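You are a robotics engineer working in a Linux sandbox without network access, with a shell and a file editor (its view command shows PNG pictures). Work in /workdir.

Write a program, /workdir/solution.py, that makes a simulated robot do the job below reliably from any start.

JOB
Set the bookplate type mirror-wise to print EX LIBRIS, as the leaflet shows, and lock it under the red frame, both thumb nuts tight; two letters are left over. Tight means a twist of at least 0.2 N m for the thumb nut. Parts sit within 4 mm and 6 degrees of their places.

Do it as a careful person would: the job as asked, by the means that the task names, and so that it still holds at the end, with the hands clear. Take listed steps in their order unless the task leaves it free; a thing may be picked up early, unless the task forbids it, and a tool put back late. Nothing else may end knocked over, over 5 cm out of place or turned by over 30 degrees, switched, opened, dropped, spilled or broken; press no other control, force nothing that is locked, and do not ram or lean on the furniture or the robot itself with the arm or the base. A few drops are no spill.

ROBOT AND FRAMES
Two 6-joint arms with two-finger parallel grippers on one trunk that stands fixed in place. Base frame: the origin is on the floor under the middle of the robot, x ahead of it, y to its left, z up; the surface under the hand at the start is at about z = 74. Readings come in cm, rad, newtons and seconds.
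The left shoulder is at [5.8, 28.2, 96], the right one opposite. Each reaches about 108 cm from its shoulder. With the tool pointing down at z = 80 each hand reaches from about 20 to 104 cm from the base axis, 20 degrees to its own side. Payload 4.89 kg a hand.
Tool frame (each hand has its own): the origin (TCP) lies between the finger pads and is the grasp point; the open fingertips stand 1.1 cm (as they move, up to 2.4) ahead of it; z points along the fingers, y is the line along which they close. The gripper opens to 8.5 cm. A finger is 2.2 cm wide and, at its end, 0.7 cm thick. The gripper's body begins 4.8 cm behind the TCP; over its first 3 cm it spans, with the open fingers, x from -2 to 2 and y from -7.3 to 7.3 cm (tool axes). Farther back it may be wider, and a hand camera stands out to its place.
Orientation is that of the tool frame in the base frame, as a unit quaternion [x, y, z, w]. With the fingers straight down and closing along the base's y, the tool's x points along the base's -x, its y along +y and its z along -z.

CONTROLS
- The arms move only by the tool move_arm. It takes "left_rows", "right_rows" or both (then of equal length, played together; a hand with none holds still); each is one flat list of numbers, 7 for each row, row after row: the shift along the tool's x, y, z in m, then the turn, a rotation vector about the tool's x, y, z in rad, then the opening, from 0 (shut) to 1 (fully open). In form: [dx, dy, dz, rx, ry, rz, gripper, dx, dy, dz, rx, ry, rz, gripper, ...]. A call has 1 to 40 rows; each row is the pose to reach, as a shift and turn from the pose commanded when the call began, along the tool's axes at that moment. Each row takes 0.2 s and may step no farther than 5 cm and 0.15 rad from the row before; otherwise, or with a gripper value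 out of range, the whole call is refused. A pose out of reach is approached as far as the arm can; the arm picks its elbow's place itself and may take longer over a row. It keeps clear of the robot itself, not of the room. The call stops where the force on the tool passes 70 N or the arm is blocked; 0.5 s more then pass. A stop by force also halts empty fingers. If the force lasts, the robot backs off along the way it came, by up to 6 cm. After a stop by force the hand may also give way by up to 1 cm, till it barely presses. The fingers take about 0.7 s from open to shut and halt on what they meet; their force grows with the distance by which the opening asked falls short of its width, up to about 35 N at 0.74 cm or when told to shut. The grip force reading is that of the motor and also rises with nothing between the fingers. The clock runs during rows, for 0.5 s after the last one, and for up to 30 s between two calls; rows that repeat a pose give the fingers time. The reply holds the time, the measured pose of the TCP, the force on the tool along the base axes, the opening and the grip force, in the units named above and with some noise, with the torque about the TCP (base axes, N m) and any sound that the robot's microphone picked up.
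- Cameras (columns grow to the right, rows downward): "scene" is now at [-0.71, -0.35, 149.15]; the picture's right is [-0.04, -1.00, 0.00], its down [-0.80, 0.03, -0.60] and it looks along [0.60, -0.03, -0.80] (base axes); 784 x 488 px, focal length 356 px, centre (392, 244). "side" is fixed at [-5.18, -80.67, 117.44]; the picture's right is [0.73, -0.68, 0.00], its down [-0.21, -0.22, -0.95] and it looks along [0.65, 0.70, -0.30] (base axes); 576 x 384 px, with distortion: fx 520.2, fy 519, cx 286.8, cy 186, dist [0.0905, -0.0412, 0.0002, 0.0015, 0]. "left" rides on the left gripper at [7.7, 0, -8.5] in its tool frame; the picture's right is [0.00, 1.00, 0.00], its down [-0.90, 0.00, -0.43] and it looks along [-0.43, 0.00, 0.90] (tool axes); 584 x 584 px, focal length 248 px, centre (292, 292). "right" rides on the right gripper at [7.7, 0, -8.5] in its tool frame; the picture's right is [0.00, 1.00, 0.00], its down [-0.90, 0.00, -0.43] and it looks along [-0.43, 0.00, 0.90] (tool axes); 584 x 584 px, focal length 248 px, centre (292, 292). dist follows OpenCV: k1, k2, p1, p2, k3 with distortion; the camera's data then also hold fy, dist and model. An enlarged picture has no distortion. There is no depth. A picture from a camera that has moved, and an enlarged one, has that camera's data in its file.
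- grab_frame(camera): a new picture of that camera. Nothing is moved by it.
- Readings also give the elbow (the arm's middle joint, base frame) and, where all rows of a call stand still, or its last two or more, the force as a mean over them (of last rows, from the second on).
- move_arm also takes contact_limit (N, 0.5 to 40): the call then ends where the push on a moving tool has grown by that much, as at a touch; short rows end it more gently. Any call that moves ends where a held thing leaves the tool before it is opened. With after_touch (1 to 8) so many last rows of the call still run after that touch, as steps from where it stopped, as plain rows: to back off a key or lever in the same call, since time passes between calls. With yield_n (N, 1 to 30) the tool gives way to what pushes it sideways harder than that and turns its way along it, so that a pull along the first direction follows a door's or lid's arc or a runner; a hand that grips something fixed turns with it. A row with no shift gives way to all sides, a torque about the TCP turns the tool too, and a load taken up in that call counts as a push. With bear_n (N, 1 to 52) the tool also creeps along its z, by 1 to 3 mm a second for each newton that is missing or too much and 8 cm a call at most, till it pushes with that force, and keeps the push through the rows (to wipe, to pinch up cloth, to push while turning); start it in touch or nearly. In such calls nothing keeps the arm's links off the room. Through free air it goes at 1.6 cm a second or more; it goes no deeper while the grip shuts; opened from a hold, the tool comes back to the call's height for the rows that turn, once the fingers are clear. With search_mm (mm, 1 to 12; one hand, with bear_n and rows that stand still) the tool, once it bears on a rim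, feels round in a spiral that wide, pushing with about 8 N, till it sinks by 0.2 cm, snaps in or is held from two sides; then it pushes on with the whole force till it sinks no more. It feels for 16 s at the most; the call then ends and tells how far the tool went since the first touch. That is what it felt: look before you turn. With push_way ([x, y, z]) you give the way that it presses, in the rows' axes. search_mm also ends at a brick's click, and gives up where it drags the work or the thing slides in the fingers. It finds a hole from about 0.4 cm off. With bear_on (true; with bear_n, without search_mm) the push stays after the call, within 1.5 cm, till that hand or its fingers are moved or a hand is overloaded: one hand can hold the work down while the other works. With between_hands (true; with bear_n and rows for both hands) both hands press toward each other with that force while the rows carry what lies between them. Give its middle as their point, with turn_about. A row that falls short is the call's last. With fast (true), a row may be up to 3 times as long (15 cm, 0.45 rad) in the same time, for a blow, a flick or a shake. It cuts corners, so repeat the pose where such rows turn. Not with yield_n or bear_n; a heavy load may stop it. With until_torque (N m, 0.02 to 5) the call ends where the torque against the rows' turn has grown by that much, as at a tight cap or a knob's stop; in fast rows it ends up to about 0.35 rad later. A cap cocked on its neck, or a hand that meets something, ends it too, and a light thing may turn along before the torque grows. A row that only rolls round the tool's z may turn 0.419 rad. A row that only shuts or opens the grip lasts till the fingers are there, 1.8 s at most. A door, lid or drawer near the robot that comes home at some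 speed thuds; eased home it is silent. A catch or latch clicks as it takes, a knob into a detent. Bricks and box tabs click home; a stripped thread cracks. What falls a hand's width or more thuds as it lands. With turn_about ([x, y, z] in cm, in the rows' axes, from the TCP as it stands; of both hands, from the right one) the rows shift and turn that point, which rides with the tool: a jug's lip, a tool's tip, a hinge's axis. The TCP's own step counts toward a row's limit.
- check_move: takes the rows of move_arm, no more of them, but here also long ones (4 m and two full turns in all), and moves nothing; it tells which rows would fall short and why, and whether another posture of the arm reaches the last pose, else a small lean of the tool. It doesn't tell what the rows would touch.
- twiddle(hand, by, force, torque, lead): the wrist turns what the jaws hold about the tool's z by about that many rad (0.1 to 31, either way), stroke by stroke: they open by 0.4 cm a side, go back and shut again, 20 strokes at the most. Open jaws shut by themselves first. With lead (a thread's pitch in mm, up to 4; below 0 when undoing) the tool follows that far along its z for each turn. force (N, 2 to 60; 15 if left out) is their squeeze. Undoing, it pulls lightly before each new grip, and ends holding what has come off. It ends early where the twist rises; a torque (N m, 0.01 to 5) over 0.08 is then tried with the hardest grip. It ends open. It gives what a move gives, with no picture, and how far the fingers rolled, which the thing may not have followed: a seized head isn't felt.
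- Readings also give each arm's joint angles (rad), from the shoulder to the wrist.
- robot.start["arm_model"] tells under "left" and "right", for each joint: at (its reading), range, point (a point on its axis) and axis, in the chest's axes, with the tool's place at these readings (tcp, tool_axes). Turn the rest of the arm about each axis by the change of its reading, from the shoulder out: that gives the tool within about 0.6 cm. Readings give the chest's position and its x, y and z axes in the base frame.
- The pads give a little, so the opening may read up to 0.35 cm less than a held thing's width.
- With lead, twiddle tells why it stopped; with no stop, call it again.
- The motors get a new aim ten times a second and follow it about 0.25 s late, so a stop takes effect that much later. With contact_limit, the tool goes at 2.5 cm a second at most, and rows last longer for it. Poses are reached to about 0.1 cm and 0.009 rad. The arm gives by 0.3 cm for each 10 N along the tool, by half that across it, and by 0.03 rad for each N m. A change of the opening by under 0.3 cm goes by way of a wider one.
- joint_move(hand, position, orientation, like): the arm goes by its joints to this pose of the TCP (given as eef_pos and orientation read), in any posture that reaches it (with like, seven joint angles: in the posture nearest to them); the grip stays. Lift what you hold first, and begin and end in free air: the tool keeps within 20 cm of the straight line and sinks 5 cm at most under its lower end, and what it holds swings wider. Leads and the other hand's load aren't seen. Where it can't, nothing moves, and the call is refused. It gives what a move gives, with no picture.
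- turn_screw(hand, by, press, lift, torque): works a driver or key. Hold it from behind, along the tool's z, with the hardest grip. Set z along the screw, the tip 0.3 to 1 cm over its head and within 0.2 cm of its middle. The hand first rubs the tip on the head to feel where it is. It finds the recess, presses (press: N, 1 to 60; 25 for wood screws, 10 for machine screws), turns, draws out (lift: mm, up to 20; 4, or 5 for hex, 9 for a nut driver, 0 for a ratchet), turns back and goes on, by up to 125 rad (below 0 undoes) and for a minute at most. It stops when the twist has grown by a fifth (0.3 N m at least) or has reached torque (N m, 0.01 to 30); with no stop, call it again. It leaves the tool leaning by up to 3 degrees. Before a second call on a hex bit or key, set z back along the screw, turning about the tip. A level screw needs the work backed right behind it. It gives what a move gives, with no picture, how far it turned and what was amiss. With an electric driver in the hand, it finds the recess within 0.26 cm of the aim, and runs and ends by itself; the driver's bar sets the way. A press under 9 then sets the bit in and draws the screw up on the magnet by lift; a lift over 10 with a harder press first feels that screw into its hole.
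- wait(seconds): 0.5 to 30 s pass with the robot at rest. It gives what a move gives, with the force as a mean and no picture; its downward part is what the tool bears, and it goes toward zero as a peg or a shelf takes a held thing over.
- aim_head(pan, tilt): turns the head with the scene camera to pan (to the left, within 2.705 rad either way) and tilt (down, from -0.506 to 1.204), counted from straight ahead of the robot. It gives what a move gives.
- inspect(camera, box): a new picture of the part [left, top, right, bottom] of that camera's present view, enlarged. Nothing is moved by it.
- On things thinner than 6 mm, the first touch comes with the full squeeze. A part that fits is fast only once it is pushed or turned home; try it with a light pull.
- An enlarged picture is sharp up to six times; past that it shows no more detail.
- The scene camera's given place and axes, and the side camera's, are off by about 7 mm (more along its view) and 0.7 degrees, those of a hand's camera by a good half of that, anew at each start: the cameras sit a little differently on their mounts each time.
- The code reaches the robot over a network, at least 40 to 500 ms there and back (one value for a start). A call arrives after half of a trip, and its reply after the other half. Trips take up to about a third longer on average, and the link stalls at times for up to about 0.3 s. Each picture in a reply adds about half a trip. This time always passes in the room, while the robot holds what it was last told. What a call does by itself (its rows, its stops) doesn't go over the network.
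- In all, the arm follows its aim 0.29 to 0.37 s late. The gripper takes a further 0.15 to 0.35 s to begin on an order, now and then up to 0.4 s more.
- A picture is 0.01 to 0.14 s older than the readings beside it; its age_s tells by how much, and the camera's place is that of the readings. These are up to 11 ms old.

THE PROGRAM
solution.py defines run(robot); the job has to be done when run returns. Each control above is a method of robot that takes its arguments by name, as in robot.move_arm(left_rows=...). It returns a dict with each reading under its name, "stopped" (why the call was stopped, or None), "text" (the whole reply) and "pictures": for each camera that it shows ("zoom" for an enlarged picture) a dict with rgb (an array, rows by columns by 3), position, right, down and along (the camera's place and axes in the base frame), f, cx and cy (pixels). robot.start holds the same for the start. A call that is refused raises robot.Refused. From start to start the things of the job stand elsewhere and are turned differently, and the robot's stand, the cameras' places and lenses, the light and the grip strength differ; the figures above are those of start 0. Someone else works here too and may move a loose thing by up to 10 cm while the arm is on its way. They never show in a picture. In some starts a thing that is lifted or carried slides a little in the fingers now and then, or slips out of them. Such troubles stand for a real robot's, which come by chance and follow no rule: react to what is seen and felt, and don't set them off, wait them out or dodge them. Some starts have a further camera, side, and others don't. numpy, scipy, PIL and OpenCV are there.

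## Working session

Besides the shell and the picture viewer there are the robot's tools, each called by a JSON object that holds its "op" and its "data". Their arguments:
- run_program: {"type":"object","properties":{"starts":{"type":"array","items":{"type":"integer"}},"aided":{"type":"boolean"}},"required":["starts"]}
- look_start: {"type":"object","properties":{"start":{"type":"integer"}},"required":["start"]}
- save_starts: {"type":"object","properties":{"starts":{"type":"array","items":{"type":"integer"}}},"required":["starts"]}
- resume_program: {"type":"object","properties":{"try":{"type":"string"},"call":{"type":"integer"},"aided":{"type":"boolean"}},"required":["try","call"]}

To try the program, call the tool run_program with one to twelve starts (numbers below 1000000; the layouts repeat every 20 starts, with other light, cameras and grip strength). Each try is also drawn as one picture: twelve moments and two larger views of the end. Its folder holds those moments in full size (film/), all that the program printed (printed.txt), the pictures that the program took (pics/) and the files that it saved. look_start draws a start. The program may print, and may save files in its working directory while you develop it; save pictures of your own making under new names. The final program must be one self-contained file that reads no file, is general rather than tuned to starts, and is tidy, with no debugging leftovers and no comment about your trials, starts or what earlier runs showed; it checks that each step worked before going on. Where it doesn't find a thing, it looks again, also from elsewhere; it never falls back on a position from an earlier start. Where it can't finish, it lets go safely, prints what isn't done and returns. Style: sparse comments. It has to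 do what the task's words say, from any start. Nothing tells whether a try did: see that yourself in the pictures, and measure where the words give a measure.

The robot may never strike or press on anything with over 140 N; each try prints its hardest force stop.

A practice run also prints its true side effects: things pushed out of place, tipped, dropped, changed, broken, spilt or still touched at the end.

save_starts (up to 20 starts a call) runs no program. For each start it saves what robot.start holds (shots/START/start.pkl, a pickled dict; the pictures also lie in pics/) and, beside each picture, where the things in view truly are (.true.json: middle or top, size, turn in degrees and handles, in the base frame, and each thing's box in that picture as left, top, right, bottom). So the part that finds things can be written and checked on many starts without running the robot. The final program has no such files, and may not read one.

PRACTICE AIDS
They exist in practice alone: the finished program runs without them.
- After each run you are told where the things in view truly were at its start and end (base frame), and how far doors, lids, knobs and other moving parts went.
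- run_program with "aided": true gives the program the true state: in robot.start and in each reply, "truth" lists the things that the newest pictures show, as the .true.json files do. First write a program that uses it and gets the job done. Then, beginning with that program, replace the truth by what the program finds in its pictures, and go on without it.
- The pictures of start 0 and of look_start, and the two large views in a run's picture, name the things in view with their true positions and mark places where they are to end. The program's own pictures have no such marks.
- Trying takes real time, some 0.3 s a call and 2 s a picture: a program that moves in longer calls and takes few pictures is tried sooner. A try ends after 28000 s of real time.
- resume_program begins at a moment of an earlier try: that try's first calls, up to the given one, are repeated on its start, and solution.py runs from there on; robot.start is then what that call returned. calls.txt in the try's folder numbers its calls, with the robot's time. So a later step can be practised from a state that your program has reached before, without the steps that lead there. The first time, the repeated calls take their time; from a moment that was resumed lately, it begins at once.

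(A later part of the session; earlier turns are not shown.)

```bash
cd /workdir/dev; cat src/2_vision.py
```

```text
# ---------------------------------------------------------------- vision

class Camera:
    def __init__(self):
        self.fix, self.white, self.calibrated = np.eye(4), None, False


def lens(picture):
    return np.array([[picture["f"], 0, picture["cx"] - 0.5], [0, picture["f"], picture["cy"] - 0.5], [0, 0, 1]])


def mount_of(picture):
    turn = Rotation.from_matrix(np.array([picture[axis] for axis in ("right", "down", "along")]).T)
    return pose(picture["position"], turn.as_rotvec())


def patch(strength, grey, least):
    """Positive where a hue is strong for the brightness, out to where its strength has fallen to half."""
    excess = (strength / (grey + 0.02) - least) / 0.05
    core = cv2.morphologyEx((excess > 0).astype(np.uint8), cv2.MORPH_OPEN, np.ones((2, 2)))
    peak = cv2.dilate(strength * core, np.ones((5, 5)))
    return np.where(peak > 0, np.maximum(excess, (strength - peak / 2) / (0.2 * peak + 1e-6)), -1)


def colour_evidence(light):
    """For each colour a map that is positive where the picture shows it and negative where not."""
    def all_of(*terms):
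        return np.clip(np.minimum.reduce(terms), -1, 1).astype(np.float32)

    r, g, b = cv2.split(cv2.GaussianBlur(light, (0, 0), 0.6))
    grey = (r + g + b) / 3
    paleness = cv2.GaussianBlur(2 * g - r - b + 0.037 * grey, (0, 0), 1.0) / (grey + 0.02) / 0.015
    warm = patch(r - b, grey, 0.3)
    stroke = (0.62 - grey / (cv2.morphologyEx(grey, cv2.MORPH_CLOSE, np.ones((9, 9))) + 1e-3)) / 0.1
    ink = np.maximum.reduce([stroke, (0.2 - grey) / 0.04, np.minimum(-warm, (0.45 - grey) / 0.08)])
    brass = all_of(patch(g - b, grey, 0.55), (0.7 * grey - r + g) / 0.03)
    red = all_of(patch(r - g, grey, 0.55), (0.35 * grey - g + b) / 0.03)
    plain = -cv2.dilate(np.maximum(brass, red), np.ones((5, 5)))
    return {WOOD: all_of(warm, paleness, plain, -ink),
            INK: all_of(ink),
            BRASS: all_of(brass, -ink),
            RED: red,
            BROWN: all_of(warm, -paleness, plain),
            STEEL: (0.72 - grey) / 0.2 - 2 * np.clip(warm + 1, 0, 2),
            PAPER: 6 * (cv2.morphologyEx(grey, cv2.MORPH_CLOSE, np.ones((5, 5))) - 1)}


class View:
    """A picture, scaled so that the table is 1, with its camera. Pixels that are not `seen` count for nothing."""

    def __init__(self, camera, mount, K, light, seen, turn=np.eye(4)):
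        self.camera, self.mount, self.K, self.light, self.seen, self.turn = camera, mount, K, light, seen, turn
        self.evidence = colour_evidence(light)

    @property
    def T(self):
        return self.mount @ self.camera.fix @ self.turn

    def project(self, points, T=np.eye(4)):
        local = carry(inv(self.T) @ T, points) @ self.K.T
        return local[..., :2] / np.maximum(local[..., 2:], 0.5)

    def scale(self, point):
        return self.K[0, 0] / max(carry(inv(self.T), point)[2], 0.5)

    def ground(self, pixel, level):
        T = self.T
        ray = T[:3, :3] @ inv(self.K) @ np.r_[pixel, 1]
        return T[:3, 3] + ray * (level - T[2, 3]) / min(ray[2], -1e-3)

    def shows(self, points):
        return sample(self.seen, self.project(points)[None])[0] > 0.9

    def warped(self, K, R, size, shrink):
        H, window = K @ R.T @ inv(self.K), (int(shrink) // 2 * 2 + 1,) * 2
        light, seen = (cv2.warpPerspective(cv2.blur(image, window), H, size) for image in (self.light, self.seen))
        turn = self.turn.copy()
        turn[:3, :3] = turn[:3, :3] @ R
        return View(self.camera, self.mount, K, light, seen, turn)

    def cut(self, point, radius, scale):
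        """The square round a point, at no more than so many pixels a cm."""
        scale, sight = min(scale, self.scale(point)), carry(inv(self.T), point)
        f, half = scale * norm(sight), int(scale * radius)
        K = np.array([[f, 0, half], [0, f, half], [0, 0, 1]])
        return self.warped(K, pose(turn=swing(UP, sight))[:3, :3], (2 * half, 2 * half), self.scale(point) / scale)

    def without(self, things, sparing=None):
        """The view with these things blanked out, but for where the spared thing stands before them."""
        labels = np.zeros(self.seen.shape, np.uint8)
        for thing in sorted(things + [sparing] * bool(sparing), key=lambda t: -norm(t.centre - self.T[:3, 3])):
            layer = np.zeros_like(labels) if thing is sparing else labels
            draw(thing, self, layer)
            if thing is sparing:
                labels[layer > 0] = 0
        view = copy.copy(self)
        view.seen = self.seen * (cv2.dilate(labels, np.ones((3, 3))) == 0)
        return view


def overhead(eye, area, level, scale):
    """Lens, turn and picture size for a camera at the eye that looks straight down on a level area."""
    (x0, x1, y0, y1), (x, y, z) = area, eye[:3, 3]
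    f = scale * (z - level)
    K = np.array([[f, 0, scale * (y1 - y)], [0, f, scale * (x1 - x)], [0, 0, 1]])
    return K, eye[:3, :3].T @ [[0, -1, 0], [-1, 0, 0], [0, 0, -1]], (int(scale * (y1 - y0)), int(scale * (x1 - x0)))


def sample(image, pixels):
    return cv2.remap(image, pixels.astype(np.float32), None, cv2.INTER_LINEAR)


def view_of(camera, picture, mount=None):
    rgb = picture["rgb"]
    return View(camera, mount_of(picture) if mount is None else mount, lens(picture),
                np.float32(rgb / camera.white), np.ones(rgb.shape[:2], np.float32))


def table_colour(rgb):
    pixels = cv2.resize(rgb, None, fx=0.25, fy=0.25, interpolation=cv2.INTER_AREA).reshape(-1, 3).astype(float)
    pixels = pixels[np.ptp(pixels, axis=1) < 0.25 * pixels.max(1)]
    return np.median(pixels[pixels.sum(1) > 0.75 * np.percentile(pixels.sum(1), 85)], axis=0)


WORK_AREA = (24, 102, -62, 70)


def table_map(camera, pictures, scale):
    """Scene pictures joined into the one that the same camera would take looking straight down."""
    mount = mount_of(pictures[0])
    turn = np.eye(4)
    K, turn[:3, :3], size = overhead(mount, WORK_AREA, TABLE, scale)
    rgb, seen = np.zeros((*size[::-1], 3), np.uint8), np.zeros(size[::-1], np.float32)
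    for picture in pictures:
        H = K @ turn[:3, :3].T @ inv(lens(picture))
        inside = cv2.warpPerspective(np.ones(picture["rgb"].shape[:2], np.float32), H, size) > 0.999
        rgb[inside] = cv2.warpPerspective(picture["rgb"], H, size, flags=cv2.INTER_CUBIC,
                                          borderMode=cv2.BORDER_REPLICATE)[inside]
        seen[inside] = 1
    if camera.white is None:
        camera.white = table_colour(rgb)
    return View(camera, mount, K, np.float32(rgb / camera.white), seen, turn)


def draw(thing, view, labels, origin=(0, 0), zoom=1):
    to_camera = inv(view.T) @ thing.T
    P = view.K @ to_camera[:3]
    eye = -to_camera[:3, 2] @ to_camera[:3, 3]

    def pixels(ring, z):
        u = ring @ P[:, :2].T + (z * P[:, 2] + P[:, 3])
        return ((u[:, :2] / np.maximum(u[:, 2:], 0.5) - origin + 0.5) * 16 * zoom - 8).astype(np.int32)

    for rings, z0, z1, colour in sorted(thing.shape.prisms, key=lambda p: -max(p[1] - eye, eye - p[2])):
        ends = [(pixels(ring, z0), pixels(ring, z1)) for ring in rings]
        if colour in (INK, RED):
            for t in np.linspace(0, 1, min(np.abs(ends[0][0] - ends[0][1]).max() // 40 + 2, 10)):
                cv2.fillPoly(labels, [np.int32(a + t * (b - a)) for a, b in ends], colour, shift=4)
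        else:
            cv2.fillConvexPoly(labels, cv2.convexHull(np.concatenate(ends[0])), colour, shift=4)


def portrait(thing, view, zoom=1, rim=5):
    """The thing's colours as the view would show them, and the pixel of the portrait's corner."""
    corners = np.clip(view.project(thing.shape.corners, thing.T), -20, np.add(view.seen.shape[::-1], 20))
    origin = np.floor(corners.min(0)).astype(int) - rim
    labels = np.zeros(zoom * (np.ceil(corners.max(0)).astype(int) + rim + 1 - origin)[::-1], np.uint8)
    draw(thing, view, labels, origin, zoom)
    return labels, origin


def pattern(thing, view):
    """Weights for the thing's colours: positive on it, negative in a rim round it."""
    labels, origin = portrait(thing, view, zoom=3)
    weights = [np.float32(labels == colour) for colour in thing.shape.colours]
    width, weight = thing.shape.rim
    weights[0] -= weight * ((cv2.dilate(labels, np.ones((width, width))) > 0) & (labels == 0))
    return np.dstack([cv2.resize(w, None, fx=1 / 3, fy=1 / 3, interpolation=cv2.INTER_AREA) for w in weights]), origin


def agreement(thing, view):
    """The area in cm2 by which the view bears the thing out, and the most that it could be."""
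    weights, origin = pattern(thing, view)
    grid = np.dstack(np.meshgrid(*[o + np.arange(n) for o, n in zip(origin, weights.shape[1::-1])]))
    weights *= sample(view.seen, grid)[..., None] / view.scale(thing.centre) ** 2
    evidence = np.dstack([sample(view.evidence[colour], grid) for colour in thing.shape.colours])
    return np.array([(weights * np.clip(evidence, -1, 1)).sum(), np.abs(weights).sum()])


def slide(guesses, view, reach):
    """Moves each guess to the place within reach that matches best; returns the guesses, best first."""
    margin = int(reach * view.scale(guesses[0].centre)) + 1
    border = margin + 30
    evidence = np.dstack([view.evidence[colour] * view.seen for colour in guesses[0].shape.colours])
    evidence = np.pad(np.clip(evidence, -1, 1), ((border, border), (border, border), (0, 0)))
    for guess in guesses:
        weights, (x, y) = pattern(guess, view)
        x, y = x + border - margin, y + border - margin
        part = evidence[y:y + weights.shape[0] + 2 * margin, x:x + weights.shape[1] + 2 * margin]
        _, guess.score, _, step = cv2.minMaxLoc(cv2.matchTemplate(part, weights, cv2.TM_CCORR))
        centre = guess.centre
        guess.T = shifted(guess.T, view.ground(view.project(centre) + step - margin, centre[2]) - centre)
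    return sorted(guesses, key=lambda guess: -guess.score)


def edge_marks(thing, view, span):
    """Points of the thing's outlines, their normals in the picture and where the picture has the edge."""
    shape = thing.shape
    sight = carry(inv(thing.T), view.T[:3, 3]) - shape.points
    keep = (sight * shape.face_a).sum(1) * (sight * shape.face_b).sum(1) < 0
    points, colour = shape.points[keep], shape.edge_colour[keep]
    at = view.project(points, thing.T)
    along = view.project(points + 0.01 * shape.tangents[keep], thing.T) - at
    out = view.project(points + 0.01 * (shape.face_a + shape.face_b)[keep], thing.T) - at
    normal = along[:, ::-1] * (1, -1) / (norm(along, axis=1)[:, None] + 1e-9)
    normal *= np.sign((normal * out).sum(1))[:, None]

    labels, origin = portrait(thing, view)
    probes = (at - origin)[:, None] + normal[:, None] * np.array([-1.2, 2.2])[:, None]
    inside, outside = cv2.remap(labels, probes.astype(np.float32), None, cv2.INTER_NEAREST).T
    step = max(span * view.scale(thing.centre) / 6, 0.6)
    line = at[:, None] + normal[:, None] * (step * np.arange(-8, 9))[:, None]
    profile = np.zeros(line.shape[:2], np.float32)
    for c in shape.colours:
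        profile += sample(view.evidence[c], line) * ((inside == c) * 1.0 - (outside == c))[:, None]
    drop = profile[:, :-4] + 2 * profile[:, 1:-3] - 2 * profile[:, 3:-1] - profile[:, 4:]
    peak = (drop * (1 - (np.arange(-6, 7) / 10) ** 2)).argmax(1)
    before, top, after = (drop[np.arange(len(at)), np.clip(peak + k, 0, 12)] for k in (-1, 0, 1))
    offset = step * (peak - 6 + np.clip(0.5 * (after - before) / (np.abs(2 * top - before - after) + 1e-6), -1, 1))
    expected = (inside == colour) & (outside != colour) & (outside != IGNORED)
    expected &= sample(view.seen, line[:, 4:-4]).min(1) > 0.9
    found = expected & (top > 0.6) & (peak > 0) & (peak < 12)
    return points[found], normal[found], (at + normal * offset[:, None])[found], normal[expected].T @ normal[expected]


def flat(thing, height=1e-3):
    """The freedom of a thing that rests on one of its faces: it may shift, and turn about the vertical."""
    upright = np.abs(thing.T[2, :3]) > 0.7
    return np.r_[np.where(upright, height, 2), np.where(upright, 0.5, 1e-5)]


FREE = np.array([1, 1, 1, 0.3, 0.3, 0.3])
FIXED = np.full(6, 1e-5)
MOUNT_PLAY = np.array([0.7, 0.7, 0.7, 0.012, 0.012, 0.012])


def fit(things, freedom, views, spans, camera=None):
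    """Moves the things, and the camera on its mount if one is given, till their outlines lie on the edges seen.

    With a camera, one more unknown is by how many pixels blur makes things swell.
    Returns for each thing and view the share of the outline that was found, in the direction worst off.
    """
    stiffness = 1 / np.concatenate([*freedom, [0.5 if camera else 1e-5], MOUNT_PLAY if camera else FIXED]) ** 2
    moved = np.zeros(len(stiffness))
    if camera:
        moved[-6:] = np.r_[camera.fix[:3, 3], turn_of(camera.fix)]
    for span in spans:
        marks = [(k, view, *edge_marks(thing, view, span)) for k, thing in enumerate(things) for view in views]
        for _ in range(2):
            H, gradient, shares = np.diag(stiffness), -stiffness * moved, []
            for k, view, points, normal, found, expected in marks:
                T, eye = things[k].T, view.T
                world = carry(T, points)
                depth = carry(inv(eye), world)[:, 2]
                at = view.project(world)
                miss = (((found - at) * normal).sum(1) - moved[-7]) * depth / view.K[0, 0]
                pull = np.c_[normal, -((at - view.K[:2, 2]) * normal).sum(1) / view.K[0, 0]] @ eye[:3, :3].T
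                J = np.zeros((len(points), len(moved)))
                J[:, -7] = depth / view.K[0, 0]
                for column, frame, sign in ((6 * k, T, 1), (len(moved) - 6, view.mount @ view.camera.fix, -1)):
                    J[:, column:column + 3] = sign * pull @ frame[:3, :3]
                    J[:, column + 3:column + 6] = sign * np.cross(world - frame[:3, 3], pull) @ frame[:3, :3]
                noise = np.maximum(span / 5, 0.5 * depth / view.K[0, 0])
                weight = 1 / (noise ** 2 + miss ** 2) / 4
                H += (J.T * weight) @ J
                gradient += J.T @ (weight * miss)
                good = normal[np.abs(miss) < 0.06 + depth / view.K[0, 0]]
                shares.append(np.linalg.eigvals(np.linalg.solve(expected + np.eye(2), good.T @ good)).real.min())
            change = np.linalg.solve(H, gradient)
            moved += change
            for thing, twist in zip(things, change[:-7].reshape(-1, 6)):
                thing.T = thing.T @ pose(twist[:3], twist[3:])
            if camera:
                camera.fix = camera.fix @ pose(change[-6:-3], change[-3:])
    return np.reshape(shares, (len(things), len(views)))


def find_flat(kind, view, level=TABLE):
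    """The best match for a long flat thing anywhere on the table, or None."""
    middle, reach = np.array([63, 4, TABLE]), 60
    coarse = view.warped(*overhead(view.T, (-13, 139, -72, 80), TABLE, 2.5), view.scale(middle) / 2.5)
    thing = slide([resting(kind, spin(-a), middle, level) for a in np.arange(0, PI, PI / 36)], coarse, reach)[0]
    fit([thing], [flat(thing)], [view], (2, 1.2, 0.6, 0.4))
    return thing if judged(thing, [view]).quality > 0.45 else None


def refitted(thing, view):
    trial = Thing(thing.kind, thing.T)
    fit([trial], [flat(trial, 0.02)], [view], (0.7, 0.4, 0.25))
    return judged(trial, [view])


def follow(thing, kind, view):
    """A long flat thing as it is known if the view bears that out, else as the view shows it; or None."""
    found, trial = find_flat(kind, view), thing and refitted(thing, view)
    return thing if trial and trial.quality > 0.35 and (not found or trial.score > 0.9 * found.score) else found


def find_front_edge(view):
    """The x at which the bare table begins."""
    points = np.array([[(x, y, TABLE) for y in range(-20, 21)] for x in np.arange(WORK_AREA[0] + 1, 60, 0.5)])
    bare = (sample(view.light, view.project(points)).min(2) > 0.7).mean(1) > 0.7
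    return points[np.argmax(bare[:-1] & bare[1:]), 0, 0]


def find_leaflet(view):
    """The leaflet is the bright card that leans back behind the work, roughly facing the robot."""
    t = np.linspace(-0.95, 0.95, 14)
    rim = np.r_[np.c_[t * 21, 0 * t], np.c_[t * 21, 0 * t + 29.7], np.c_[0 * t + 21, 14.85 * (1 + t)],
                np.c_[0 * t - 21, 14.85 * (1 + t)]]
    out = np.repeat([(0, -1), (0, 1), (1, 0), (-1, 0)], len(t), axis=0)
    probes = np.c_[np.r_[rim - 0.8 * out, rim + 0.8 * out], np.zeros(2 * len(rim))]
    places = np.array([(x, y, TABLE) for x in np.arange(55, 105, 1.2) for y in np.arange(-40, 40, 0.8)])
    best = 0.1, None
    for angle in np.radians(np.arange(-114, -65, 4)):
        turn = spin(angle) @ LEAN
        inside, outside = np.split(sample(view.evidence[PAPER], view.project(places[:, None] + carry(turn, probes))), 2, 1)
        scores = np.clip(inside - outside, -0.6, 0.6).mean(1)
        if scores.max() > best[0]:
            best = scores.max(), Thing("leaflet", shifted(turn, places[scores.argmax()]))
    return best[1]


def guesses_at(colour, place, level, stance):
    turns = [spin(a) for a in np.arange(0, 2 * PI, PI / 10)]
    leans = [pose(turn=0.35 * turn[:3, 0]) for turn in turns[::5]]
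    if colour == BRASS:
        faces = {"standing": [turns[0], DOWN], "lying": [turn @ ON_SIDE for turn in turns],
                 "leaning": [lean @ face for lean in leans for face in (turns[0], DOWN)]}[stance]
        return [resting("nut", face, place, level) for face in faces]
    if stance == "lying":
        faces = [turn @ face for face in (ON_SIDE, ON_END) for turn in turns] + [turn @ DOWN for turn in turns[:10]]
        return [resting(letter, face, place, level) for letter in "IEX" for face in faces]
    return [resting(letter, turn @ lean, place, level) for letter in WIDTH
            for turn in turns[:10 if letter in SYMMETRIC else 20]
            for lean in (leans if stance == "leaning" else turns[:1])]


def lookalikes(thing):
    """The other blocks that could lie just so."""
    return [resting(letter, thing.T @ spin(a), thing.centre, thing.bottom) for letter in WIDTH
            for a in (0, PI)[:1 if letter in SYMMETRIC else 2] if thing.kind != "nut"]


def recognise(colour, place, level, views, former=None):
    """The block or nut that best explains the views round a place, with a score for each kind."""
    coarse = views[0].cut(place, 4.5, 12)
    fine = [view.cut(place, 4.5, 24) for view in views]
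    height = 0.3 if len(views) > 1 else 0.02

    def settled(guess, spans=(0.6, 0.35, 0.2)):
        fit([guess], [flat(guess, height)], fine, spans)
        return judged(guess, fine)

    def loosened(guess):
        guess = Thing(guess.kind, guess.T)
        fit([guess], [FREE * np.repeat([2 * height + 0.25, 1], 3)], fine, (0.6, 0.6, 0.45, 0.3, 0.2))
        return judged(guess, fine)

    def ranked():
        """A thing more likely rests on a face than not."""
        return sorted(tried, key=lambda guess: 0.3 * (np.abs(guess.T[2, :3]).max() < 0.99999) - guess.score)

    tried = [loosened(former)] if former else []
    for stance, good_enough in (("standing", 0.87), ("lying", 0.8), ("leaning", 0)):
        tried += [settled(guess) for guess in slide(guesses_at(colour, place, level, stance), coarse, 1.4)[:6]]
        if ranked()[0].quality > good_enough > 0.85:
            break
        tried += [loosened(guess) for guess in sorted(tried[-6:], key=lambda guess: -guess.score)[:3]]
        if ranked()[0].quality > good_enough:
            break
    tried += [settled(guess, (0.45, 0.2)) for guess in lookalikes(ranked()[0])]
    tried += [loosened(ranked()[0])]
    best = ranked()[0]
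    best.scores = {guess.kind: min(guess.score - best.score, 0) for guess in sorted(tried, key=lambda g: g.score)}
    return best


def judged(thing, views):
    support, most = np.mean([agreement(thing, view) for view in views], axis=0)
    thing.score, thing.quality = support, support / max(most, 1.0)
    return thing


def blobs(view, colour):
    """The pixels at which the view shows patches of a colour that are of the size of a block or nut."""
    mask = (view.evidence[colour] > 0.2) & (view.seen > 0.9)
    mask = cv2.morphologyEx(mask.astype(np.uint8), cv2.MORPH_OPEN, np.ones((3, 3)))
    if colour == WOOD:
        mask |= cv2.morphologyEx(mask, cv2.MORPH_CLOSE, np.ones((7, 7))) & (view.evidence[INK] > -0.5)
    count, labels, stats, middles = cv2.connectedComponentsWithStats(mask)
    found = []
    for k in sorted(range(1, count), key=lambda k: -stats[k, cv2.CC_STAT_AREA]):
        area = stats[k, cv2.CC_STAT_AREA] / view.scale(view.ground(middles[k], TABLE + 1.5)) ** 2
        if 1.5 < area < 50:
            pixels = np.argwhere(labels == k)[:, ::-1].astype(np.float32)
            parts = min(int(area / 15) + 1, 4)
            found += list(cv2.kmeans(pixels, parts, None, (3, 20, 0.1), 2, cv2.KMEANS_PP_CENTERS)[2])
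    return found
```

```bash
cd /workdir/dev; cat src/3_hand.py; cat src/4_plan.py
```

```text
# ---------------------------------------------------------------- the hand's body

EYE = np.array([7.69, 0, -8.5])
EYE_AXES = np.array([(0, 1, 0), (-0.903, 0, -0.429), (-0.429, 0, 0.903)])
EYE_PIXELS, EYE_FOCUS = 584, 248
FULL_OPENING = 8.5


def fingertip(opening):
    """How far the fingertips stand ahead of the TCP."""
    return -3.28 + np.sqrt(5.7 ** 2 - (opening / 2 - 0.6) ** 2)


def finger_balls(opening):
    """Balls (x, y, z, radius) in the tool frame that cover both fingers."""
    y, z = opening / 2, fingertip(opening)
    balls = [(x, y + dy, z, 0) for x in (-1.1, 0, 1.1) for dy in (0, 0.7)]
    balls += [(x, y + 0.35, z - dz, 0.35) for x in (-0.75, 0, 0.75) for dz in (0.4, 1, 1.6, 2.2, 2.8, 3.4)]
    balls += [(x, y + 0.85, z - dz, 0.55) for x in (-0.4, 0.4) for dz in (1.3, 2, 2.7, 3.4)]
    balls += [(x, y + dy, z - dz, r) for x in (-0.55, 0.55)
              for dy, dz, r in ((1.1, 4.3, 0.9), (2.4, 4.9, 0.9), (3.2, 6.3, 1.0), (3.9, 8.2, 1.1))]
    balls += [(x, 0.7 * y + 0.9, -3.6, 0.9) for x in (-1.1, 1.1)]
    balls = np.array(balls, float)
    return np.r_[balls, balls * (1, -1, 1, 1)]


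BODY_BALLS = np.array([(0, y, -6.9, 2.1) for y in (-3.6, -1.2, 1.2, 3.6)]
                      + [(0, 0, z, 4.4) for z in (-11.5, -15, -19)] + [(0, 0, -24, 5.6)]
                      + [(-4.6, y, z, 2.2) for y in (-1, 1) for z in (-10, -12)], float)
EYE_BALLS = np.array([(8.6, y, -10, 2.4) for y in (-0.7, 0.7)], float)


@functools.cache
def hand_balls(opening):
    """The hand with a safety margin round it."""
    return np.r_[finger_balls(opening) + (0, 0, 0, 0.1), np.r_[BODY_BALLS, EYE_BALLS] + (0, 0, 0, 0.8)]


def hidden_by_hand(eye, rays, opening):
    """Which rays from the hand's camera, in tool axes, meet the hand itself."""
    balls = np.r_[finger_balls(opening), BODY_BALLS]
    centres = balls[:, :3] - eye
    along = rays / norm(rays, axis=-1, keepdims=True) @ centres.T
    return ((along > 0) & ((centres ** 2).sum(1) - along ** 2 < (balls[:, 3] + 0.25) ** 2)).any(-1)


def hand_view(camera, picture, tool, opening):
    mount = mount_of(picture)
    mount[:3, 3] = carry(tool, EYE)
    view = view_of(camera, picture, mount)
    rows, columns = view.seen.shape
    pixels = np.dstack([*np.meshgrid(np.linspace(0, columns, 146), np.linspace(0, rows, 146)), np.ones((146, 146))])
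    eye = inv(tool) @ view.T
    hidden = hidden_by_hand(eye[:3, 3], pixels @ (eye[:3, :3] @ inv(view.K)).T, opening)
    view.seen = 1 - cv2.resize(hidden.astype(np.float32), (columns, rows))
    return view


class Arm:
    """One arm with its readings, and the thing that it holds (load) in its place in the tool frame (hold)."""

    def __init__(self, robot, name):
        self.robot, self.name, self.side = robot, name, 1 if name == "left" else -1
        self.camera, self.opening = Camera(), FULL_OPENING
        self.load = self.hold = self.held_width = None
        self.home = shifted(DOWN, (42, 56 * self.side, 112))
        self.read(robot.start)

    def read(self, reply):
        self.T = pose(reply[self.name + "_eef_pos"], Rotation.from_quat(reply[self.name + "_orientation"]).as_rotvec())
        self.width = reply[self.name + "_grip_width"]
        if self.load:
            self.load.T = self.T @ self.hold
            if self.width < self.held_width - 0.8:
                self.load = None
                raise Trouble("a part slipped out of the fingers")

    def wrist(self, position, z):
        """The tool's x at zero roll, the wrist joints, and their place in the arm's plane, from the shoulder."""
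        centre = position - 24.2 * z
        d = centre - (6, 42 * self.side, 96)
        azimuth = np.arctan2(d[1], d[0]) + self.side * np.arcsin(13.4 / max(norm(d[:2]), 13.4))
        across = np.array([-np.sin(azimuth), np.cos(azimuth), 0])
        inward = unit(np.cross(across, z))
        joint, d = centre + 10 * inward, d + 10 * inward
        return inward, np.array([joint, joint + 12.7 * self.side * across]), (np.cross(d, across)[2], d[2])

    def roll(self, T):
        inward = self.wrist(T[:3, 3], T[:3, 2])[0]
        return np.arctan2(-inward @ T[:3, 1], inward @ T[:3, 0])

    def posed(self, position, z, roll):
        inward = self.wrist(position, z)[0]
        T = pose(position)
        T[:3, :3] = np.c_[inward, np.cross(z, inward), z]
        return T @ spin(roll)

    def reaches(self, T):
        out, up = self.wrist(T[:3, 3], T[:3, 2])[2]
        return out > 14 and np.hypot(out, up) < 80.5 and abs(self.roll(T)) < 2.9

    def balls(self, T, opening, loaded=False):
        hand, joints = hand_balls(round(opening, 1)), self.wrist(T[:3, 3], T[:3, 2])[1]
        balls = np.r_[np.c_[carry(T, hand[:, :3]), hand[:, 3]], np.c_[joints, (6.6, 6.6)]]
        if loaded and self.load:
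            points = carry(T @ self.hold, self.load.shape.points[::5])
            balls = np.r_[balls, np.c_[points, np.full(len(points), 0.1)]]
        return balls

    def steps(self, A, B):
        """Poses from A to B that are a row apart and keep the wrist within its range."""
        first, last = self.roll(A), self.roll(B)
        count = 1
        while True:
            poses = [self.posed(A[:3, 3] + t * (B[:3, 3] - A[:3, 3]), unit(A[:3, 2] + t * (B[:3, 2] - A[:3, 2])),
                                first + t * (last - first)) for t in np.linspace(0, 1, count + 1)]
            excess = np.max([np.divide(apart(a, b), (3.8, 0.125)) for a, b in zip(poses, poses[1:])])
            if excess <= 1 and count * 0.25 >= abs(last - first):
                return poses[1:]
            count = max(count + 1, int(count * excess))

    def play(self, poses, **options):
        """Moves through the poses; tells whether the move was stopped."""
        for k in range(0, len(poses), 22):
            steps = [inv(self.T) @ T for T in poses[k:k + 22]]
            rows = [float(n) for step in steps for n in (*step[:3, 3] / 100, *turn_of(step), self.opening / FULL_OPENING)]
            reply = self.robot.move_arm(**{self.name + "_rows": rows}, **options)
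            self.read(reply)
            if reply["stopped"]:
                return True
        return False

    def move(self, goal):
        self.play(self.steps(self.T, goal) + [goal])

    def align(self, goal):
        """Takes out what is left of a move's error."""
        for gain in (1, 0.8, 0.6, 0.5):
            if norm((self.T - goal)[:2, 3]) < 0.04 and np.less(apart(self.T, goal), (0.12, 0.004)).all():
                return
            self.play([blend(self.T, goal, gain)] * 2)

    def feel(self, goal, force, step=0.4):
        """Goes straight for the goal till it touches something; returns by how much it fell short."""
        way = goal[:3, 3] - self.T[:3, 3]
        count = int(max(np.divide(apart(self.T, goal), (step, 0.05)))) + 1
        self.play([blend(self.T, goal, (k + 1) / count) for k in range(count)], contact_limit=force)
        return (goal[:3, 3] - self.T[:3, 3]) @ unit(way)

    def press(self, goal, force, step, enough):
        """Feels its way to the goal, starting anew after a stop, till it is near enough; tells whether it is."""
        return any(self.feel(goal, force + more, step) < enough for more in (0, 2, 4))

    def set_fingers(self, opening):
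        self.opening = opening
        self.play([self.T] * 2)

    def release(self):
        thing, self.load = self.load, None
        self.set_fingers(min(self.width + 1.1, FULL_OPENING))
        return thing

    def look(self, point=None, radius=None):
        """A view from the hand's camera, enlarged round a point if one is given."""
        if point is not None:
            x, y, z = EYE_AXES @ (carry(inv(self.T), point) - EYE)
            half = np.clip(EYE_FOCUS * radius / max(z, 1), 48, EYE_PIXELS / 2)
            u, v = np.clip(EYE_PIXELS / 2 + EYE_FOCUS * np.array([x, y]) / max(z, 1), half, EYE_PIXELS - half)
            reply = self.robot.inspect(camera=self.name, box=[int(n) for n in (u - half, v - half, u + half, v + half)])
        else:
            reply = self.robot.grab_frame(camera=self.name)
        picture = reply["pictures"][self.name if point is None else "zoom"]
        if self.camera.white is None:
            self.camera.white = table_colour(picture["rgb"])
        return hand_view(self.camera, picture, self.T, self.width)


# ---------------------------------------------------------------- planning

Grip = collections.namedtuple("Grip", "tool width opening thing")


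class Room:
    """What the hand must keep clear of: the table, the things on it and the back of the table."""

    def __init__(self, things, back):
        boxes = [(thing.T @ T, half) for thing in things for T, half in thing.shape.boxes]
        boxes.append(box(back, back + 40, -100, 100, TABLE, TABLE + 24))
        self.frames, self.halves = np.array([inv(T) for T, _ in boxes]), np.array([half for _, half in boxes])

    def distances(self, points):
        local = points @ self.frames[:, :3, :3].transpose(0, 2, 1) + self.frames[:, None, :3, 3]
        return norm(np.maximum(np.abs(local) - self.halves[:, None], 0), axis=2).min(0)

    def admits(self, arm, T, opening, loaded=False, slack=0.0):
        balls = arm.balls(T, opening, loaded)
        return ((balls[:, 2] - balls[:, 3] > TABLE - slack).all() and arm.reaches(T)
                and (self.distances(balls[:, :3]) > np.maximum(balls[:, 3] - slack, 0)).all())

    def opening_for(self, arm, T, width):
        """An opening with which the hand can come in along its fingers and shut on that width, or None."""
        for opening in (width + 1.3, width + 0.8) if self.admits(arm, T, width) else ():
            if all(self.admits(arm, backed(T, distance), opening) for distance in (0, 1.5, APPROACH)):
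                return opening


APPROACH = 3.5


def backed(T, distance):
    return T @ pose((0, 0, -distance))


def lean_of(T):
    return np.arccos(np.clip(-T[2, 2], -1, 1))


def pinch(tips, closing, approach, width):
    """The tool pose that has the fingertips at a point."""
    T = pose(np.subtract(tips, fingertip(width) * approach))
    T[:3, :3] = np.c_[np.cross(closing, approach), closing, approach]
    return T


def symmetries(kind):
    count = 24 if kind == "nut" else 2 if kind == "frame" or kind in SYMMETRIC else 1
    return [spin(2 * PI * k / count) for k in range(count)]


def roll_cost(arm, T):
    return 0.1 * arm.roll(T) ** 2


def setting_grip(arm, thing, goals, room, room_at_goal):
    """A grip from above with which the thing can go straight to one of the goals, and that goal; or None."""
    if thing.kind == "nut":
        width, tips = 2.7, [(0, 0, 0.72)]
    elif thing.kind == "frame":
        width, tips = 5.0, [(x, 0, z) for x in (0, -2, 2) for z in (-0.4, 0.15)]
    else:
        # The fingers are wider than a block and must not touch its neighbour in the line.
        width, tips = 2.6, [(WIDTH[thing.kind] / 2 - 1.32, 0, 0.95)]
    options = []
    for turn, (rank, point), sign in itertools.product(symmetries(thing.kind), enumerate(tips), (1, -1)):
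        G = pinch(point, np.array([0, sign, 0]), -UP, width)
        T = thing.T @ turn @ G
        for goal in goals if lean_of(T) < 0.7 else ():
            cost = rank + roll_cost(arm, T) + roll_cost(arm, goal @ G) + 0.02 * abs(arm.roll(T) - arm.roll(arm.T))
            options.append((cost, T, thing.T @ turn, goal, G))
    for _, T, turned, goal, G in sorted(options, key=lambda option: option[0]):
        opening = room.opening_for(arm, T, width)
        if opening and all(room_at_goal.admits(arm, backed(goal @ G, d), width + 1.1) for d in (0, 5)):
            return Grip(T, width, opening, turned), goal


def stances(kind):
    """The ways in which a thing can be put down, with what each costs; upright is the one wanted."""
    lying = [] if kind == "frame" else [ON_SIDE, inv(ON_SIDE), ON_END, inv(ON_END)]
    return [(0, np.eye(4))] + [(4, face) for face in lying] + [(8, DOWN)]


def landing(arm, kind, hold, width, face, spots, room, gap=0.0):
    """A tool pose that has a held thing on that face just over one of the spots, or None."""
    for spot in spots:
        poses = [resting(kind, spin(a) @ face, spot, TABLE + gap).T @ inv(hold) for a in np.arange(0, 2 * PI, PI / 8)]
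        hand = hand_balls(round(width, 1))
        if lean_of(poses[0]) > 1.05 or (carry(poses[0], hand[:, :3])[:, 2] - hand[:, 3]).min() < TABLE:
            return None
        for T in sorted(poses, key=lambda T: roll_cost(arm, T) + 0.05 * abs(arm.roll(T) - arm.roll(arm.T))):
            if room.opening_for(arm, T, width):
                return T


def turning_grip(arm, thing, spots, room):
    """A grip with which the thing can be put down in the clear, upright if that can be done in one go; or None."""
    if thing.kind == "nut":
        sides = [(1, 2.75, (-0.35, 0.35, 0.5, 1.5))]
    elif thing.kind == "frame":
        sides = [(1, 5.0, (-1.1, 1.1, 0, 0.6))]
    else:
        w = WIDTH[thing.kind]
        sides = [(1, 2.6, (-w / 2, w / 2, 0, 1.9)), (0, w, (-1.1, 1.1, 0, 2.7))]
    options = []
    for turn, (axis, width, (u0, u1, z0, z1)) in itertools.product(symmetries(thing.kind)[:12], sides):
        turned, closing = thing.T @ turn, np.eye(3)[axis]
        if abs(turned[2, axis]) > (0.14 if thing.kind == "nut" and thing.tilt > 0.7 else 0.6):
            continue
        face = np.array([u * np.eye(3)[1 - axis] + z * UP for u in np.linspace(u0, u1, 7) for z in np.linspace(z0, z1, 7)])
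        steepest = unit(turned[2, axis] * closing - turned[2, :3])
        for tilt in np.radians([0, -20, 20, -35, 35, -40, 40, -45, 45, -50, 50, -55, 55]):
            approach = carry(pose(turn=tilt * closing), steepest)
            sideways = np.cross(closing, approach)
            for depth, aside in itertools.product((0.9, 0.6, 0.3, 0, -0.3), (0, -0.35, 0.35, -0.7, 0.7)):
                tips = face.mean(0) + depth * approach + aside * sideways
                covered = np.mean(((face - tips) @ approach < 0) & (np.abs((face - tips) @ sideways) < 1.1))
                for sign, (price, stance) in itertools.product((1, -1), stances(thing.kind)) if covered > 0.3 else ():
                    leans = np.arccos(np.clip([-turned[2, :3] @ approach, -stance[2, :3] @ approach], -1, 1))
                    if leans.max() < 1.0:
                        cost = price + (leans ** 2).sum() - 1.5 * covered + 0.1 * abs(aside) + 0.3 * (axis == 0)
                        options.append((cost, turned, tips, sign * closing, approach, width, stance))
    best, limit = None, np.inf
    for cost, turned, tips, closing, approach, width, stance in sorted(options, key=lambda option: option[0]):
        if cost >= limit:
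            break
        G = pinch(tips, closing, approach, width)
        T = turned @ G
        cost += 0.5 * roll_cost(arm, T)
        opening = cost < limit and room.opening_for(arm, T, width)
        if opening and landing(arm, thing.kind, inv(G), width, stance, spots, room) is not None:
            best, limit = Grip(T, width, opening, turned), cost
    return best
```

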